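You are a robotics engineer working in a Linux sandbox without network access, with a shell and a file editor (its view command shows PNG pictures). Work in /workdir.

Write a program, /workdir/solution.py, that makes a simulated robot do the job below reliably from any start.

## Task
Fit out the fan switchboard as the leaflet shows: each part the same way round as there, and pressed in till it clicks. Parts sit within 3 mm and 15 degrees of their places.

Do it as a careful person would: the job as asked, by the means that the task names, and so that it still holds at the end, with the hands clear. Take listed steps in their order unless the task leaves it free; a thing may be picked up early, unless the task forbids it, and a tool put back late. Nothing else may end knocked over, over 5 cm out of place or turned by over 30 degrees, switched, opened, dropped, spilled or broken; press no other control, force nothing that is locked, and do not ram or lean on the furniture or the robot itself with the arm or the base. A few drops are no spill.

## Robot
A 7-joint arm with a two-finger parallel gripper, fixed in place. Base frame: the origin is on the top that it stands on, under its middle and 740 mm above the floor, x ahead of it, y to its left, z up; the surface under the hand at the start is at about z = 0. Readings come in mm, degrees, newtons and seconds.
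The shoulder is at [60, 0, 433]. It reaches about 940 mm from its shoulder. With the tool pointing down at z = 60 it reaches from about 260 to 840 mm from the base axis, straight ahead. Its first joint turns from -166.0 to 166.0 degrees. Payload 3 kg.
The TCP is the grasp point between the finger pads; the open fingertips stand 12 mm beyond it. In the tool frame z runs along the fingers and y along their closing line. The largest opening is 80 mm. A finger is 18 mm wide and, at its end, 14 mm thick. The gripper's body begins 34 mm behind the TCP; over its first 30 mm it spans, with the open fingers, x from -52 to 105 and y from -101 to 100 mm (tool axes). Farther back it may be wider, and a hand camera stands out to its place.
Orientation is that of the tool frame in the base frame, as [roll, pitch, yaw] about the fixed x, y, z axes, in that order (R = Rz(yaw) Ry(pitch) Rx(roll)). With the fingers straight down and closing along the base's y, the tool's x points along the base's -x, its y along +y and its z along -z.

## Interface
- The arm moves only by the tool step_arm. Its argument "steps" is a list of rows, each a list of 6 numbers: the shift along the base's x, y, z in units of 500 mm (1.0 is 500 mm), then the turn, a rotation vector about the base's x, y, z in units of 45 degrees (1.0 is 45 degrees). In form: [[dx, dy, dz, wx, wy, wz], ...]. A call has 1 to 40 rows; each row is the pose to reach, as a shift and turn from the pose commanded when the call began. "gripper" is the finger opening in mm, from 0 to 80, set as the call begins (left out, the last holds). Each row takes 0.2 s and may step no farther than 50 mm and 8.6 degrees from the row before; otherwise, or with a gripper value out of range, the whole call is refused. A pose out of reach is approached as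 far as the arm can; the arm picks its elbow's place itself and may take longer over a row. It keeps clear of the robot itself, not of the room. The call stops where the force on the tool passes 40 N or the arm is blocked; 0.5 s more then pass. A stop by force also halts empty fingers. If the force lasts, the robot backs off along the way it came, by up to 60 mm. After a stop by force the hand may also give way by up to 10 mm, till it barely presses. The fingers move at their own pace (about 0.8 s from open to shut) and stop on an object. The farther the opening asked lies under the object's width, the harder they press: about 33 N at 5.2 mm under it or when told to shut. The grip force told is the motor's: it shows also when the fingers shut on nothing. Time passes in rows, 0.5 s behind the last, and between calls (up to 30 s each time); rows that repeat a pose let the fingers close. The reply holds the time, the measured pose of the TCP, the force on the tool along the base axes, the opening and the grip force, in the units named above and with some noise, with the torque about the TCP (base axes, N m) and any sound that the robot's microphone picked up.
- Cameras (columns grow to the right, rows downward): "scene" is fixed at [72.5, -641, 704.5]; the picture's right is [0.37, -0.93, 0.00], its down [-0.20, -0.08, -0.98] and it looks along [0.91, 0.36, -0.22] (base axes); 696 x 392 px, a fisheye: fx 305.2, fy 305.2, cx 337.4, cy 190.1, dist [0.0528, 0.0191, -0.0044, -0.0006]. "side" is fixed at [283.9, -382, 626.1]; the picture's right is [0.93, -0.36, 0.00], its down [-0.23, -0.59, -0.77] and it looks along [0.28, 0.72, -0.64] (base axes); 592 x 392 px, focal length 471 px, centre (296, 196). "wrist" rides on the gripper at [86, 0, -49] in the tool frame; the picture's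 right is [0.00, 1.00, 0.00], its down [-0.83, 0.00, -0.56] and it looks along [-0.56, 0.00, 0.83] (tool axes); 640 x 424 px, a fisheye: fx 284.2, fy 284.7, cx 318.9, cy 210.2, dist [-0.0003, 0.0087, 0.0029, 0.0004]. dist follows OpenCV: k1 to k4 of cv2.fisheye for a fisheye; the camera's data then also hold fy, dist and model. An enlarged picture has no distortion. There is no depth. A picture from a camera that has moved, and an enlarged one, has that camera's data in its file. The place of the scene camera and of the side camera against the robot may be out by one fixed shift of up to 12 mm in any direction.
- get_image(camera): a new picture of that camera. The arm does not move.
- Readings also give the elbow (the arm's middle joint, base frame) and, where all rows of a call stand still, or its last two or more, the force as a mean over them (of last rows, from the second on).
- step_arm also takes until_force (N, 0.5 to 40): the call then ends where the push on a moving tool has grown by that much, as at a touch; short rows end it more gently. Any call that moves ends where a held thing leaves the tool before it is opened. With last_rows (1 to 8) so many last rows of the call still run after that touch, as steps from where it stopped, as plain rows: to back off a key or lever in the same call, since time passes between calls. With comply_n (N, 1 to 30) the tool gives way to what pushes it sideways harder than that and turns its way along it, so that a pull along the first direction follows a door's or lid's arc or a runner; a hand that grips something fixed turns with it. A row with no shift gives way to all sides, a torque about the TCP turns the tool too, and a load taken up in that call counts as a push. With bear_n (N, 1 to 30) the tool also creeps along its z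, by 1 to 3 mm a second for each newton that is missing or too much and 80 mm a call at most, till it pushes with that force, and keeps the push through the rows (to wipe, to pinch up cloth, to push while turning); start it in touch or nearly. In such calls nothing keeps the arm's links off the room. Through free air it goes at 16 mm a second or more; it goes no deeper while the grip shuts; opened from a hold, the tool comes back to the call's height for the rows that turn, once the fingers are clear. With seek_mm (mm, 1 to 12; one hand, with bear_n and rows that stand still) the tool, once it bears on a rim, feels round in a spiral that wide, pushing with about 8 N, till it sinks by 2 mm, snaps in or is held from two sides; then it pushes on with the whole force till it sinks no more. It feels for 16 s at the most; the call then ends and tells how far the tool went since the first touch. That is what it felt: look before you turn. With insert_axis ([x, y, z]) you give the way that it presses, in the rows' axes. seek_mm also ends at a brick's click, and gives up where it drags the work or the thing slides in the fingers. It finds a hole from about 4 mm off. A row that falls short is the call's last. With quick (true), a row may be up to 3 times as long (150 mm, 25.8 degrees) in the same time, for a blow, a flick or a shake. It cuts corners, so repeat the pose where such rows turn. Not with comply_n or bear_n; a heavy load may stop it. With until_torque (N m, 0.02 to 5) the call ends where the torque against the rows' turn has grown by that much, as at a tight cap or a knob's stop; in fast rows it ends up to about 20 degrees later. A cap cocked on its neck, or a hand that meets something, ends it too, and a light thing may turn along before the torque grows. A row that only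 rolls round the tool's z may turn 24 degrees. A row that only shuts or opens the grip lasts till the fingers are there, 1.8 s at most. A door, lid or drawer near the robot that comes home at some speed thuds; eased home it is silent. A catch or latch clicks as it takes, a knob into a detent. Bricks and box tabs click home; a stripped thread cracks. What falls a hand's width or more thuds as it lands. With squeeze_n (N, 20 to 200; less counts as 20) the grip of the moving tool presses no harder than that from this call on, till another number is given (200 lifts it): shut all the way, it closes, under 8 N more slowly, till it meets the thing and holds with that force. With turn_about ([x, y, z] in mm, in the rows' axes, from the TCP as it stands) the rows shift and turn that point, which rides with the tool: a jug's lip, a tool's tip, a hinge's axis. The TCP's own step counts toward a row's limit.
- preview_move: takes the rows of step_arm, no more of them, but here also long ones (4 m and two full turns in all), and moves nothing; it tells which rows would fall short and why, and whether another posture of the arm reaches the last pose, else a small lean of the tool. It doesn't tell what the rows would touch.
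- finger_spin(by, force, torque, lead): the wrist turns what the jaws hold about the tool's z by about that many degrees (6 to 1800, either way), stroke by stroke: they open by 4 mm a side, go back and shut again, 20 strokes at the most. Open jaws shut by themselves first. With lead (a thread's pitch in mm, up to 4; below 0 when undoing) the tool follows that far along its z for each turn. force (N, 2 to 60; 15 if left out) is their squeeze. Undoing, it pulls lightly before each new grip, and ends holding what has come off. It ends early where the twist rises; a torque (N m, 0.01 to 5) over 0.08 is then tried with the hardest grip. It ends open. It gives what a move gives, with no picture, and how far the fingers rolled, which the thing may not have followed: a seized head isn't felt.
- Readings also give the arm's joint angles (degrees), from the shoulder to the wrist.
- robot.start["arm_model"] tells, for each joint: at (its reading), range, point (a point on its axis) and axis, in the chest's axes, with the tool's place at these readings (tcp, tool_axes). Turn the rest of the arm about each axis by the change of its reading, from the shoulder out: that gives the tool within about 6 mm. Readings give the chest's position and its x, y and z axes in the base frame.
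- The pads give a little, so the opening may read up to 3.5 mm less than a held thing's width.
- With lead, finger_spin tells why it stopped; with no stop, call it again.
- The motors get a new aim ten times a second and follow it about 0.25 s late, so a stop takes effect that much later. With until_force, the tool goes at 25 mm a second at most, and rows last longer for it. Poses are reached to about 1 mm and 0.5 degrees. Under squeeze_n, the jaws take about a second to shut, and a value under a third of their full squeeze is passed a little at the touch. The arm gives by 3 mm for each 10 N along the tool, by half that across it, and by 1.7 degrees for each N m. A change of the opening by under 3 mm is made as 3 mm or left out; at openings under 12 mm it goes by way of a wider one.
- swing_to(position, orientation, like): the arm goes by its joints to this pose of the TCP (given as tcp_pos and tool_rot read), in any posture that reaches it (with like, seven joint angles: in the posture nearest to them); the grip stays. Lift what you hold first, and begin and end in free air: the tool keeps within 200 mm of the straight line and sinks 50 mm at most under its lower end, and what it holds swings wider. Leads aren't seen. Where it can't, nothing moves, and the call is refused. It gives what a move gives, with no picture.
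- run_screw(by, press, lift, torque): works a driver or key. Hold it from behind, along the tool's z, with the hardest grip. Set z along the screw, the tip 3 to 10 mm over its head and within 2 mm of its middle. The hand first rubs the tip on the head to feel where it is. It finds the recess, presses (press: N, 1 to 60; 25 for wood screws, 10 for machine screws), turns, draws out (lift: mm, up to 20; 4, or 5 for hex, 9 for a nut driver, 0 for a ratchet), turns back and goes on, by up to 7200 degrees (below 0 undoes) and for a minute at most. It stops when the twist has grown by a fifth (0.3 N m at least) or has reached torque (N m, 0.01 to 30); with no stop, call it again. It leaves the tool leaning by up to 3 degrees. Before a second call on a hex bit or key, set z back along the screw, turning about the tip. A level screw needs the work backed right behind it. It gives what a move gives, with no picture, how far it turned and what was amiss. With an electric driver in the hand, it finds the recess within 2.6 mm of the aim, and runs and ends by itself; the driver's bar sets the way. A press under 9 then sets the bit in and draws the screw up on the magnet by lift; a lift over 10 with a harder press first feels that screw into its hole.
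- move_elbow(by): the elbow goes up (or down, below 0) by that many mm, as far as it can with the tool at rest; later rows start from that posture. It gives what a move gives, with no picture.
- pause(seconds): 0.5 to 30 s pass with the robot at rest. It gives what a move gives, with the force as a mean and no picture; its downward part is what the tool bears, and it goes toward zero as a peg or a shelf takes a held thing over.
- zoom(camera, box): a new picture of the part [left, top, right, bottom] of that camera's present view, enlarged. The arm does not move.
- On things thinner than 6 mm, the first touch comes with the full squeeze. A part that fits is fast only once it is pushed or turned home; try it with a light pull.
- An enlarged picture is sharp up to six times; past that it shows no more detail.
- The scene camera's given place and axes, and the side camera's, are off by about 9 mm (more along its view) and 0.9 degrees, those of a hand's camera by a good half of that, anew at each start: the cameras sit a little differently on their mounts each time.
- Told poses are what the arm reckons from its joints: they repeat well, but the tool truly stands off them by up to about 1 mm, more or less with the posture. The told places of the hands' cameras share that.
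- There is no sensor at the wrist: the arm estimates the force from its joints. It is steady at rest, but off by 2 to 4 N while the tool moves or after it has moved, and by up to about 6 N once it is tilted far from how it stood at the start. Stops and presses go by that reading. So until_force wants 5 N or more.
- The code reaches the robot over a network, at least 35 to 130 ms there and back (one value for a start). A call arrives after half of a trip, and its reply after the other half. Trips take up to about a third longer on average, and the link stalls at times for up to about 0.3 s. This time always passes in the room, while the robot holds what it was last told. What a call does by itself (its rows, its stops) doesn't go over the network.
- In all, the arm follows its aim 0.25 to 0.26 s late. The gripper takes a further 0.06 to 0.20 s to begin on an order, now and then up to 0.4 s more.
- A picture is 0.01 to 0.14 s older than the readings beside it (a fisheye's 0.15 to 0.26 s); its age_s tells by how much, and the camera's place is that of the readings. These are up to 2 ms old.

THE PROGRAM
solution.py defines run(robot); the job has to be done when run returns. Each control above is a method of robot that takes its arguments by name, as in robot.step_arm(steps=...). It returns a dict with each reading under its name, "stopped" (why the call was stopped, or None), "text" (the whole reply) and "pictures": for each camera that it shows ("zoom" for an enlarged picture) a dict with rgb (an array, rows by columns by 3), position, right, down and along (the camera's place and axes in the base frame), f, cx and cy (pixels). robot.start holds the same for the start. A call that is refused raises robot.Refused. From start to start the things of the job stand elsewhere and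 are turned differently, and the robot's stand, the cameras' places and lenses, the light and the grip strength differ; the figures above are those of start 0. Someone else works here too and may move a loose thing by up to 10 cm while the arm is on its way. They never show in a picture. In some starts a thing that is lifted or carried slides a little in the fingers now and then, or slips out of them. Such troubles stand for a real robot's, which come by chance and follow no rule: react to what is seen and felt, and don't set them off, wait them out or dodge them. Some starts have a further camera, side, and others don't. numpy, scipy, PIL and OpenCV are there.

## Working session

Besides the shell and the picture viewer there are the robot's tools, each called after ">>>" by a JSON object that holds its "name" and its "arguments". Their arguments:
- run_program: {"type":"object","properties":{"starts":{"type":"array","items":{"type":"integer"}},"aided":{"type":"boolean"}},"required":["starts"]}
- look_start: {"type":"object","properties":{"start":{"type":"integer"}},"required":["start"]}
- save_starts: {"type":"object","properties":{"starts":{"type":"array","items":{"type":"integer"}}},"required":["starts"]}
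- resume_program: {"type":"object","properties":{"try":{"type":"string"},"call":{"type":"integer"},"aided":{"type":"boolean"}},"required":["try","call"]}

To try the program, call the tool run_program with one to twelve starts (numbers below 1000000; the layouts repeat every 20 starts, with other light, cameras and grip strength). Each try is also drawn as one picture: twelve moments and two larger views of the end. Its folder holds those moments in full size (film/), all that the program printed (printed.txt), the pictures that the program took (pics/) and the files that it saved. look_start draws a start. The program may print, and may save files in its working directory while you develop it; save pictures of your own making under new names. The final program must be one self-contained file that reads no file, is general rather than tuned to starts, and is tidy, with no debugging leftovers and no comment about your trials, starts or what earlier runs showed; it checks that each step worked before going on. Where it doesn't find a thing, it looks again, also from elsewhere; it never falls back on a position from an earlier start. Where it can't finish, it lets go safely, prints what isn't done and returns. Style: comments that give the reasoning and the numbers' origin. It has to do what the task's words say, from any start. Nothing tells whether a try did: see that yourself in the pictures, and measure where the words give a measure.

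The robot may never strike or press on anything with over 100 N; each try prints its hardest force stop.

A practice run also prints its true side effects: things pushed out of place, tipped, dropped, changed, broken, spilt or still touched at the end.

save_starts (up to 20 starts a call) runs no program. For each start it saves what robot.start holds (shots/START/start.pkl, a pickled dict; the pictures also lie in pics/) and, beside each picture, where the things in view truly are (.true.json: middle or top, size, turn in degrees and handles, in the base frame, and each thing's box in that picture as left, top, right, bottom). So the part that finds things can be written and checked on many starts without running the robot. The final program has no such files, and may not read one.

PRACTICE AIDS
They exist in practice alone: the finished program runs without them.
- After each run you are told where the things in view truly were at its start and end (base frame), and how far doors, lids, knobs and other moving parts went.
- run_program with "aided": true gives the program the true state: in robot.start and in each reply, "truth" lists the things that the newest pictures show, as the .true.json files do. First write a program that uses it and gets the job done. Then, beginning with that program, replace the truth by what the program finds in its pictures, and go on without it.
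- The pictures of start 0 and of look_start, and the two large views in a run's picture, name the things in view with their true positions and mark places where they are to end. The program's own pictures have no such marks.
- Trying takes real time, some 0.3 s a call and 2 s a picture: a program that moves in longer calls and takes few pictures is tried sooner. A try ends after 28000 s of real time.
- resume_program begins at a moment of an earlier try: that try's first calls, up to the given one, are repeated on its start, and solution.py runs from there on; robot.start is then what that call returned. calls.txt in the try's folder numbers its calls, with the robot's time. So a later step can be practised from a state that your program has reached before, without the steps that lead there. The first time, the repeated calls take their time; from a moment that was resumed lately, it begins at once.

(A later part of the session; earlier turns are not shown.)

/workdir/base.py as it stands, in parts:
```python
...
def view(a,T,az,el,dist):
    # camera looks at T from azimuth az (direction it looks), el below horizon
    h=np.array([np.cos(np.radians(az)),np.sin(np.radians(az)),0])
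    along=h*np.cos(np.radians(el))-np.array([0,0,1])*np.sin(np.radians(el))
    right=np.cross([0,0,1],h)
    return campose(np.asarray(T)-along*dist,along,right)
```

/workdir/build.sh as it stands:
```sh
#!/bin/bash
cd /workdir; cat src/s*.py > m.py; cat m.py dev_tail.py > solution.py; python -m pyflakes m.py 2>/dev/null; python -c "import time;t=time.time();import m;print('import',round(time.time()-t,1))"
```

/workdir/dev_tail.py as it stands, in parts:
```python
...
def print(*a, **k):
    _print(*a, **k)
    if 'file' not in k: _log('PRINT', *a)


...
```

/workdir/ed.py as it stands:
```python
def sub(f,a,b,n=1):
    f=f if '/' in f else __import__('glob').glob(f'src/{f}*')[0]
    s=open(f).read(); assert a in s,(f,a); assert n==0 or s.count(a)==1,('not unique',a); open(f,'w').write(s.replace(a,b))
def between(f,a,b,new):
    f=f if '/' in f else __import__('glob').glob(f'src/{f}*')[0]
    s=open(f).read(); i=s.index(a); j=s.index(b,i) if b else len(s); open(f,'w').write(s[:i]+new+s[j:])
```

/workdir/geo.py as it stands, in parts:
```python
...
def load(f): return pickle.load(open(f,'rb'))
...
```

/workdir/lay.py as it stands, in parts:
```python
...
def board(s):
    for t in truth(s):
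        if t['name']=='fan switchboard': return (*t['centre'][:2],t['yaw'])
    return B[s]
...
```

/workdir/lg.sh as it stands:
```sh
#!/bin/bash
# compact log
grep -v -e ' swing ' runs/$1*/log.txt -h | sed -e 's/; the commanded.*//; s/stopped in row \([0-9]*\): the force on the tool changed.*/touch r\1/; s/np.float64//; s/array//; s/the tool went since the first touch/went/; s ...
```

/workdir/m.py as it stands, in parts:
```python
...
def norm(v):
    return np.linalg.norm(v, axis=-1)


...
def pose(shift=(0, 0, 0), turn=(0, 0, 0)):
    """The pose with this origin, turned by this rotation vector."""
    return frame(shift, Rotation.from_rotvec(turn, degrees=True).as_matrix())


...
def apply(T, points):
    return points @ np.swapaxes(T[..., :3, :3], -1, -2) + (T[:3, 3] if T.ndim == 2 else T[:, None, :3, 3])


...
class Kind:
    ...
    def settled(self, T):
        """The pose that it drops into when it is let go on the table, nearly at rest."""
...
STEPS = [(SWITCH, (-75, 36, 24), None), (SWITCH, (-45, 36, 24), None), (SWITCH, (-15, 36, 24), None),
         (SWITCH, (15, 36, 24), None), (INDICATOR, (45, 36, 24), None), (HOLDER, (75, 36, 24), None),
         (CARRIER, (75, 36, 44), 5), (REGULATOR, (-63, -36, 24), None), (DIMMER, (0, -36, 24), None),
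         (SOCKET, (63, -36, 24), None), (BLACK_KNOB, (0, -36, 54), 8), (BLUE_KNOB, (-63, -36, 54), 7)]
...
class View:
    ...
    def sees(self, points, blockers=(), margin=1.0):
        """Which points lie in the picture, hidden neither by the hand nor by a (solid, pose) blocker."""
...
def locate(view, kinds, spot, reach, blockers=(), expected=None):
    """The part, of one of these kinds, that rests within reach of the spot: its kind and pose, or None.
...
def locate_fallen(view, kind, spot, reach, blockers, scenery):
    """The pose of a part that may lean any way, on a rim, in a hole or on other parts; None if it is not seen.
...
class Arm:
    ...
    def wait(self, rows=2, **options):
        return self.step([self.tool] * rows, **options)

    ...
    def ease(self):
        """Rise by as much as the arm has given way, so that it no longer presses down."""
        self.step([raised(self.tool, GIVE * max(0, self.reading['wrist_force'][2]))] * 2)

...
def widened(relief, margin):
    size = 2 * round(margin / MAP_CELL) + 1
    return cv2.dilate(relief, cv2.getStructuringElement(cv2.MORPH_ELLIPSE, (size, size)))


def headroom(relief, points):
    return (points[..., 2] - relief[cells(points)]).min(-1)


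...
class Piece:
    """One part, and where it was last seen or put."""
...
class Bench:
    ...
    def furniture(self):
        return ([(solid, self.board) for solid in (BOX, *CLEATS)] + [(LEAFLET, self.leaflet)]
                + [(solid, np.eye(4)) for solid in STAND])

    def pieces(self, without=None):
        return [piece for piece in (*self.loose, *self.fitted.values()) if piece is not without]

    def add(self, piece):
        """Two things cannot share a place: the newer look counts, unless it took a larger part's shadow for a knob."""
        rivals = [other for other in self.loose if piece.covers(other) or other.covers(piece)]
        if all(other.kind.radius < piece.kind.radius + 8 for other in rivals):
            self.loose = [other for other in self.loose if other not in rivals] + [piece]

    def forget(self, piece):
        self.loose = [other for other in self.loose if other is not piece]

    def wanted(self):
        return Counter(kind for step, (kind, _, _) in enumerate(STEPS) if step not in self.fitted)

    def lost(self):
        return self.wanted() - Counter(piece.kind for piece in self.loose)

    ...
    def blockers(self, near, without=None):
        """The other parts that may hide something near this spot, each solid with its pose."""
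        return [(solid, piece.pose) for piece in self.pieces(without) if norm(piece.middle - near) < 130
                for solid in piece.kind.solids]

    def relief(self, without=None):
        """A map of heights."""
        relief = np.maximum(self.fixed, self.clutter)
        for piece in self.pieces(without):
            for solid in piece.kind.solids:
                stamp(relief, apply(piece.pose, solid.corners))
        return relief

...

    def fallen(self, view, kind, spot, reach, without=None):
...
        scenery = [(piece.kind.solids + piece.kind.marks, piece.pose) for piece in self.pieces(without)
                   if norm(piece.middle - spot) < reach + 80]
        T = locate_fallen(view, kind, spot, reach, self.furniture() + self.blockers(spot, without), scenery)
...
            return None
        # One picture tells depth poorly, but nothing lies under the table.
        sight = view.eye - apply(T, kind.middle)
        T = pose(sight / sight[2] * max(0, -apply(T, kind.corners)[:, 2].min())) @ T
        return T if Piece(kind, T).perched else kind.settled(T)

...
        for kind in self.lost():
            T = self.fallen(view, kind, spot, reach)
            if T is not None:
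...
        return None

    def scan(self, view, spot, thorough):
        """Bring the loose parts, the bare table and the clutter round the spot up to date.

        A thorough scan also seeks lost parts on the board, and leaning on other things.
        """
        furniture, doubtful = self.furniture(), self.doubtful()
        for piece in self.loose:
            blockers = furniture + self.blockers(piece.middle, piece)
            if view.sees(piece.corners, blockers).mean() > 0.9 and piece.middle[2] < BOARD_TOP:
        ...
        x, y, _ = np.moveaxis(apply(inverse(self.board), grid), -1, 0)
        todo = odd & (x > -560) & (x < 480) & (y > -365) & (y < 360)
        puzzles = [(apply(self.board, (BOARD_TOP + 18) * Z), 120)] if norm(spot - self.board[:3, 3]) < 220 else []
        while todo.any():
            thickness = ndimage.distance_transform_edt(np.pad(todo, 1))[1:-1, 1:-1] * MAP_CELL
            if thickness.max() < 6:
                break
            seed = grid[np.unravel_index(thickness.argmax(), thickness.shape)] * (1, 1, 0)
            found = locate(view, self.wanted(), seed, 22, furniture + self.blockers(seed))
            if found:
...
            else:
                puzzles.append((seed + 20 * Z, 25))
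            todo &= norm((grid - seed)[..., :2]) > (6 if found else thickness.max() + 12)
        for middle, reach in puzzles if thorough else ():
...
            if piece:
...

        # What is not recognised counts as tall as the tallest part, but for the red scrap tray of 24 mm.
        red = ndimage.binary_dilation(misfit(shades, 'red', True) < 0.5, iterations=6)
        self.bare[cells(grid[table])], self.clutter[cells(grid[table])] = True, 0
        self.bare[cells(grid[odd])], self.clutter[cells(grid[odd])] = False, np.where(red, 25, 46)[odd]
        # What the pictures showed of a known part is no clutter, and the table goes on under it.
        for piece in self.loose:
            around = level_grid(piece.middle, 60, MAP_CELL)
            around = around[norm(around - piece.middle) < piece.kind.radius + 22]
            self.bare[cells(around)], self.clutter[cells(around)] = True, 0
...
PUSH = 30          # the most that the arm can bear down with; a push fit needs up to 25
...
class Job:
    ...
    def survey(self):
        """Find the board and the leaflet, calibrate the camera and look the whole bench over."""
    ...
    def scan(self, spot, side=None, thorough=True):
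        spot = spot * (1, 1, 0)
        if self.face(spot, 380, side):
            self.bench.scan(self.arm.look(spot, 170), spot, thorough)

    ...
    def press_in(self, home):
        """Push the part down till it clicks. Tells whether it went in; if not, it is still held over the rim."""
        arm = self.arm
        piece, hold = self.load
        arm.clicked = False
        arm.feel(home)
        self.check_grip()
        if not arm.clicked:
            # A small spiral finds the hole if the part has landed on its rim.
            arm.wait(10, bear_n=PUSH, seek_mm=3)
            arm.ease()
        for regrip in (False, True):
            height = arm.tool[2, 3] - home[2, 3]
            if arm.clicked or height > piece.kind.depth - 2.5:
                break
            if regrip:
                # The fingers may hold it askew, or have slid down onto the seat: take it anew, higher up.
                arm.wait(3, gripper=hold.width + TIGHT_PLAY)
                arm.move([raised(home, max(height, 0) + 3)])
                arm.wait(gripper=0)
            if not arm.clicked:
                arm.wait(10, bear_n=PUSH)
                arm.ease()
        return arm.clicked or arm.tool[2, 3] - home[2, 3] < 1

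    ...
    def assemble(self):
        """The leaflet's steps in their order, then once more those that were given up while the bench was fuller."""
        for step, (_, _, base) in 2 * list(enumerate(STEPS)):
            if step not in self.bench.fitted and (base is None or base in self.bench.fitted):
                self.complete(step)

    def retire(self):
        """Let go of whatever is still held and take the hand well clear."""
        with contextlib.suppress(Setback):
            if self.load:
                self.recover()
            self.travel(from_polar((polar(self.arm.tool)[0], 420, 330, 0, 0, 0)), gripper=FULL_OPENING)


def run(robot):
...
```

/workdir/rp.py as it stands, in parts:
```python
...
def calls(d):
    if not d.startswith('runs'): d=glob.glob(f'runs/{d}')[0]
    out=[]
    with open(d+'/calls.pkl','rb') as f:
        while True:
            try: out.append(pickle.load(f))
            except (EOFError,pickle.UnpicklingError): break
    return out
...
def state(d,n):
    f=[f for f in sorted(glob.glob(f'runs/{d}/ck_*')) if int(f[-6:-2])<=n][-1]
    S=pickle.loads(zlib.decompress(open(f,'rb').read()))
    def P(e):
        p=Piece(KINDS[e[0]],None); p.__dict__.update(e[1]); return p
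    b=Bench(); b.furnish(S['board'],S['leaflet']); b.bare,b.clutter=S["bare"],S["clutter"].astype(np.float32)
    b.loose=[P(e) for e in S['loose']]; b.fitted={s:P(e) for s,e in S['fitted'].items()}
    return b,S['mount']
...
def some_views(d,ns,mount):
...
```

```bash
cd /workdir && python - <<'E'
from ed import *
between('s5','''    def fallen(self''','''    def scan(self''','''    def fallen(self, view, kind, spot, reach, without=None):
        """The pose of a part of this kind that lies or leans near the spot; None if there is none."""
        scenery = [(piece.kind.solids + piece.kind.marks, piece.pose) for piece in self.pieces(without)
                   if norm(piece.middle - spot) < reach + 80]
        T = locate_fallen(view, kind, spot, reach, self.furniture() + self.blockers(spot, without), scenery)
        # What seems to float in the air is one of the leaflet's drawings, seen beyond the board.
        if T is None or headroom(widened(self.relief(without), 8), apply(T, kind.corners)) > 18:
            return None
        # One picture tells depth poorly, but nothing lies under the table.
        sight = view.eye - apply(T, kind.middle)
        T = pose(sight / sight[2] * max(0, -apply(T, kind.corners)[:, 2].min())) @ T
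        return T if Piece(kind, T).perched else kind.settled(T)

    def seek_lost(self, view, spot, reach):
        """A lost part that lies or leans near the spot; None if there is none."""
        for kind in self.lost():
            T = self.fallen(view, kind, spot, reach)
            if T is not None:
                return Piece(kind, T)
        return None

''')
between('s5','''            found = locate(view, self.wanted(), seed, 22''','''        # What is not recognised''','''            found = locate(view, self.wanted(), seed, 22, furniture + self.blockers(seed))
            if found:
                piece = Piece(*found)
                if thorough and piece.kind not in self.lost():
                    # All of that kind are accounted for, so this is likelier a lost part that looks like it.
                    piece = self.seek_lost(view, piece.middle, 15) or piece
                self.add(piece)
                todo &= view.sees(grid, [(solid, piece.pose) for solid in piece.kind.solids[:2]], 5)
            else:
                puzzles.append((seed + 20 * Z, 25))
            todo &= norm((grid - seed)[..., :2]) > (6 if found else thickness.max() + 12)
        for middle, reach in puzzles if thorough else ():
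            piece = self.seek_lost(view, middle, reach)
            if piece:
                self.loose.append(piece)

''')
sub('s7','''        # A small spiral finds the hole if the part has landed on its rim.
        arm.wait(10, bear_n=PUSH, seek_mm=3)
        arm.ease()
''','''        if not arm.clicked:
            # A small spiral finds the hole if the part has landed on its rim.
            arm.wait(10, bear_n=PUSH, seek_mm=3)
            arm.ease()
''')
E
./build.sh; grep -h -A1 "until_force.*snap" runs/0{17,20,21}_*/log.txt | sed -e 's/  */ /g; s/stopped in row.*//' | cut -c1-150 | head -24
cat > e13.py <<'E'
from rp import *
import time
d='021_start60'; ns=[184,196,200,224,237,253]
V=None
for n in ns:
    b,mount=state(d,170)
    b.forget(min(b.loose,key=lambda p:norm(p.middle-[476,429,10])))
    V=V or some_views(d,ns,mount); v=V[n]; old=list(b.loose); t=time.time()
    b.scan(v,v.eye-v.pose[:3,2]*v.eye[2]/v.pose[2,2],True)
    print(n,[(p.kind.name,p.middle.round(),round(p.pose[2,2],2),p.perched) for p in b.loose if p not in old],[p.kind.name for p in old if p not in b.loose],round(time.time()-t))
E
python e13.py
```

```text
import 0.6
 call 615 t 1080.1 {'until_force': 8} [456.2, 178.2, 72.4] F [0.1, 0.6, 0.8] w 16.8 heard: snap|
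 call 617 t 1088.3 {'bear_n': 30, 'seek_mm': 3} [456.8, 177.6, 72.0] F [0.6, 0.0, 2.3] w 16.8 the tool went since the first touch: [0.4, -0.7, -0.2]|
--
 call 503 t 917.6 {'until_force': 8} [465.3, 117.4, 58.3] F [-0.3, 1.3, -1.8] w 44.2 heard: snap|
 call 505 t 935.9 {'bear_n': 30, 'seek_mm': 3} [465.6, 117.3, 57.9] F [-3.4, 1.3, 11.3] w 44.2 the tool went since the first touch: [0.2, -0.1, -0.3]
--
 call 534 t 954.2 {'until_force': 8} [447.4, 170.0, 58.6] F [0.3, 0.9, -0.3] w 45.1 heard: snap|
 call 536 t 963.3 {'bear_n': 30, 'seek_mm': 3} [447.3, 171.0, 58.8] F [-1.2, -0.3, 1.1] w 45.1 the tool went since the first touch: [-0.1, 0.6, -0.2]|
--
 call 625 t 1148.4 {'until_force': 8} [455.1, 108.0, 71.6] F [0.3, -0.3, -0.6] w 16.9 heard: snap|
 call 627 t 1156.4 {'bear_n': 30, 'seek_mm': 3} [456.0, 107.3, 71.6] F [1.1, 1.9, -2.5] w 16.9 the tool went since the first touch: [0.6, -0.6, -0.1]|
--
 call 587 t 1028.4 {'until_force': 8} [386.6, -196.8, 58.0] F [-1.2, 1.9, -2.9] w 44.2 heard: snap|
 call 589 t 1035.5 {'bear_n': 30, 'seek_mm': 3} [387.9, -197.7, 57.9] F [-0.3, -0.2, -5.1] w 44.2 the tool went since the first touch: [1.2, -0.9, -0.
--
 call 553 t 948.4 {'until_force': 8} [376.5, 98.9, 58.3] F [-1.8, 1.2, -1.0] w 45.1 heard: snap|
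 call 555 t 966.3 {'bear_n': 30, 'seek_mm': 3} [376.7, 98.8, 56.8] F [-0.6, 2.4, 4.3] w 45.1 the tool went since the first touch: [0.0, -0.3, -1.6]|
184 [('white switch', array([648., 261.,  26.]), np.float64(-0.83), np.True_)] [] 3
196 [('white switch', array([649., 261.,  26.]), np.float64(-0.83), np.True_)] [] 4
200 [('white switch', array([649., 261.,  25.]), np.float64(-0.83), np.True_)] [] 4
224 [('white switch', array([649., 261.,  26.]), np.float64(-0.83), np.True_)] [] 3
237 [] [] 1
253 [] [] 1
```

```bash
cd /workdir && python sm.py 021_start61 021_start62 021_start63 021_start64 021_start65 021_start68 021_start7 | grep -v 'left the tool' | sed 's/leaflet \[.*//' | cut -c1-150 | head -60; python - <<'E'
import pickle,glob
for d in sorted(glob.glob('runs/02[01]_*')):
    k=0
    with open(d+'/calls.pkl','rb') as f:
        while True:
            try: name,kw,r=pickle.load(f)
            except EOFError: break
            if isinstance(r,dict) and ('leant' in r['text'] or 'thud' in r['text']):
                k+=1
                if k<3: print(d[5:],[l[:100] for l in r['text'].split('\n') if 'leant' in l or 'thud' in l])
E
```

```text
## runs/021_start61 25 moves 12 fitted 4 pv calls 638 cpu 79 ['mount [-8.4  2.1 15.4] [-0.3 -0.2  0.2] 12 parts 
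    SETBACK 578 in confirm the black dimmer knob is not where it was
## runs/021_start62 28 moves 12 fitted 0 pv calls 709 cpu 99 ['mount [ 7.4  1.6 -5.6] [-0.1  0.6 -0.2] 12 parts 
    line_up 249 in hand [-0.3 0.1 -4. ] [0.1 1. 0. ] [0.91, 0.91] home [-0.1 0.9 40.4] [-0.3 1.3 -0.3]
    line_up 434 in hand [-1.2 0.1 -5.4] [ 0.1 1.1 -0. ] [0.4, 0.92] home [ 0.5 -1.6 40. ] [ 0.1 -0.8 0.2]
## runs/021_start63 26 moves 12 fitted 0 pv calls 644 cpu 94 ['mount [-1.  -2.2 -6.1] [ 0.1  0.6 -0.4] 12 parts 
## runs/021_start64 27 moves 12 fitted 0 pv calls 672 cpu 82 ['mount [-0.8 -4.2  8.7] [ 0.8 -0.5  0. ] 12 parts 
    SETBACK 436 in confirm the green fuse carrier is not where it was
## runs/021_start65 28 moves 12 fitted 0 pv calls 692 cpu 100 ['mount [1.4 7.6 4.1] [ 0.  -0.2  0.5] 12 parts 
## runs/021_start68 28 moves 12 fitted 2 pv calls 667 cpu 103 ['mount [-3.7 -3.5  1.7] [-0.2 -0.   0.1] 12 parts 
    SETBACK 175 in confirm the white switch is not where it was
    line_up 329 in hand [ 0.4 -0. -3.3] [-0. -0.1 0. ] [0.95, 0.96] home [ 0.8 0.6 41.3] [-0.3 0.1 0.4]
    SETBACK 385 in confirm the part in view is the cream fan regulator
    call 487 t 843.1 {'bear_n': 30, 'seek_mm': 3} [274.3, -319.8, 69.9] F [0.0, -0.1, -1.1] w 31.5 went: [0.1, 0.8, -7.9]|heard: snap|stopped in row 1
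    line_up 656 in hand [ 0.1 -0.2 -2.4] [ 0. -0.6 -9.1] [0.95, 1.0] home [ 0.4 -0.5 32.4] [ 0.4 -0.7 -9.4]
## runs/021_start72 27 moves 12 fitted 0 pv calls 645 cpu 85 ['mount [-3.  -0.2 -3. ] [ 0.   0.3 -0.2] 12 parts 
    line_up 127 in hand [ 1.3 0.5 -3.2] [ 0.1 -1.2 0. ] [0.9, 0.9] home [-0. 0.2 42.1] [-0.2 -1.3 0.3]
    line_up 369 in hand [-0.1 -0.5 -2.5] [-0.1 0.9 0.1] [0.98, 0.98] home [-0.5 -0.7 42.1] [-0.1 -1. 0.1]
    call 611 t 1070.5 {'bear_n': 30, 'seek_mm': 3} [450.0, -196.3, 72.2] F [1.5, 1.4, -1.3] w 17.1 went: [-1.9, 1.9, -1.1]|heard: snap|stopped in row 
## runs/021_start76 28 moves 12 fitted 0 pv calls 696 cpu 86 ['mount [ 3.1  1.2 -3.3] [-0.1 -0.2 -0.2] 12 parts 
    SETBACK 492 in take the fingers did not close on the grey dimmer as planned
## runs/021_start77 28 moves 12 fitted 0 pv calls 679 cpu 87 ['mount [ 6.9 -2.1 -8.6] [-0.   0.8  0.3] 12 parts 
    SETBACK 468 in carry the green fuse carrier is not in the fingers as planned
    SETBACK 485 in confirm the green fuse carrier is not where it was
    line_up 664 in hand [ 0. -0.2 -2.8] [0.8 1.4 4. ] [0.93, 0.99] home [ 1.8 -1.2 31.9] [-0.1 -1.7 4.2]
## runs/021_start78 34 moves 12 fitted 0 pv calls 844 cpu 120 ['mount [ 0.2 -9.8  3.9] [-0.1 -0.2  0. ] 12 parts 
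    line_up 278 in hand [ 0.5 -0.1 -3. ] [ 0. -0.7 -0. ] [0.96, 0.95] home [ 0.7 0.6 41.9] [ 0.2 -0.9 -0.2]
    SETBACK 321 in carry the white switch is not in the fingers as planned
    line_up 475 in hand [-0.2 -0.2 -3.7] [0.1 0. 0.1] [0.95, 0.96] home [ 0.4 -1.7 41.1] [-0.1 0.1 -0.2]
    SETBACK 519 in put_down something is in the way on the table
    SETBACK 527 in put_down something is in the way on the table
    SETBACK 700 in confirm the grey dimmer is not where it was
## runs/021_start79 27 moves 12 fitted 0 pv calls 633 cpu 83 ['mount [-1.4 -0.1  6.2] [ 0.2  0.2 -0.5] 12 parts 
    line_up 309 in hand [ 0.4 0. -3.7] [ 0.1 -0.5 -0. ] [0.88, 0.89] home [ 0.5 -0.6 41.7] [-0.1 -0.5 -0.2]
    call 314 t 543.4 {} [440.8, 61.1, 60.2] F [-1.7, 2.0, 1.1] w 43.8 stopped in row 1: the force on the tool passed its limit at 43 N (the readings a
    line_up 455 in hand [-0.2 -0. -5.6] [ 0.1 -0.4 0.1] [0.35, 0.95] home [-0.3 -0.6 39.1] [0. 0.3 0.1]
    call 555 t 966.3 {'bear_n': 30, 'seek_mm': 3} [376.7, 98.8, 56.8] F [-0.6, 2.4, 4.3] w 45.1 went: [0.0, -0.3, -1.6]|stopped in row 10: the force o
```

```bash
cd /workdir && ./lg.sh 021_start78 160 | awk '/^== (49|50|51|52|53|54)[0-9] /{p=1} /^== (5[6-9]|6)[0-9]+ /{p=0} p' | grep -v -e 'seat \[' -e PRINT | head -32; ./lg.sh 021_start68 170 | grep -e 'regulator' -e 'holder' | head -10
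```

```text
== 500 t862 step 6 green fuse carrier [ 503.1 -143.4 16. ] up-0.01 y23
 confirm 504 [0.4 0. 0.7] [ 0.2 -0.6 0.2] [0.96, 0.93, 0.94]
 take 508 [-18. 447. 19. 0. 0. 5.] w 16.0 reads 15.4 cost 0.3
 call 518 t 894.5 {'until_force': 8} [521.1, -109.7, 41.0] F [0.3, 0.0, 0.0] w 15.0 touch r4
 SETBACK 519 in put_down something is in the way on the table
 call 526 t 903.1 {'until_force': 8} [522.1, -109.3, 40.6] F [1.2, 0.1, 0.4] w 15.0 touch r5
 SETBACK 527 in put_down something is in the way on the table
 call 528 t 905.1 {'until_force': 8} [522.6, -109.4, 40.5] F [0.5, 0.5, 0.5] w 15.0 touch r2
 scan 538 [ 521. -110.] + ['green fuse carrier [ 521. -110. 16.] up0.0'] - []
== 538 t921 step 6 green fuse carrier [ 508.1 -106.7 15.9] up0.00 y51
 confirm 542 [-1.1 0.2 -0.4] [ 0. -0.2 -0. ] [0.93, 0.93, 0.91]
 take 546 [-13. 481. 18. -0. 50. -1.] w 16.1 reads 16.0 cost 2.2
 call 553 t 951.7 {} [516.7, -108.3, 55.8] F [-1.2, 0.2, 1.9] w 0.0 stopped in row 2: the held thing left the tool
 SETBACK 553 in travel the arm stopped in row 2: the held thing left the tool
 scan 562 [ 517. -108.] + ['green fuse carrier [ 552. -118. 16.] up-0.0'] - []
 scan 50 [ 20. -403.] + ['white socket [ 138. -366. 13.] up1.0', 'ivory fuse holder [ 10. -235. 14.] up1.0', 'blue regulator knob [ 35. -428. 8.] up1.0', 'black dimmer kn
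 scan 60 [ 460. -413.] + ['ivory fuse holder [ 534. -358. 11.] up0.1', 'white switch [ 504. -441. 11.] up0.1', 'red indicator [ 693. -384. 11.] up0.1', 'green fuse carrie
== 377 t658 step 5 ivory fuse holder [ 10.1 -235.2 0. ] up1.00 y-173
 SETBACK 385 in confirm the part in view is the cream fan regulator
PRINT Step 6: the part in view is the cream fan regulator.
== 392 t680 step 5 ivory fuse holder [ 546.3 -350.2 9.1] up0.11 y-56
== 411 t718 step 5 ivory fuse holder [ 574.6 -183.2 9.1] up0.12 y70
== 429 t748 step 5 ivory fuse holder [ 588. -180. 0.] up1.00 y-109
== 491 t847 step 7 cream fan regulator [ 8.2 -225. 0.3] up1.00 y98
== 509 t880 step 7 cream fan regulator [500.2 -92. 0. ] up1.00 y168
```

```bash
cd /workdir && python - <<'E'
from ed import *
between('s7','''def run(robot):''',None,'''def run(robot):
    job = Job(robot)
    try:
        for _ in range(3):
            try:
                job.survey()
            except Setback as trouble:
                print(f'Survey: {trouble}.')
            else:
                job.assemble()
                break
    finally:
        job.retire()
        left = [kind.name for step, (kind, _, _) in enumerate(STEPS) if step not in job.bench.fitted]
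        print(f'Not fitted: {", ".join(left)}.' if left else 'All parts are fitted.')
''')
E
./build.sh; awk 'length>120{print FILENAME": "FNR": "length}' src/*.py; cat drops.txt; rm -rf src_022 && cp -r src src_022; rm -rf runs/015* runs/016*
```

```text
import 0.6
0
```

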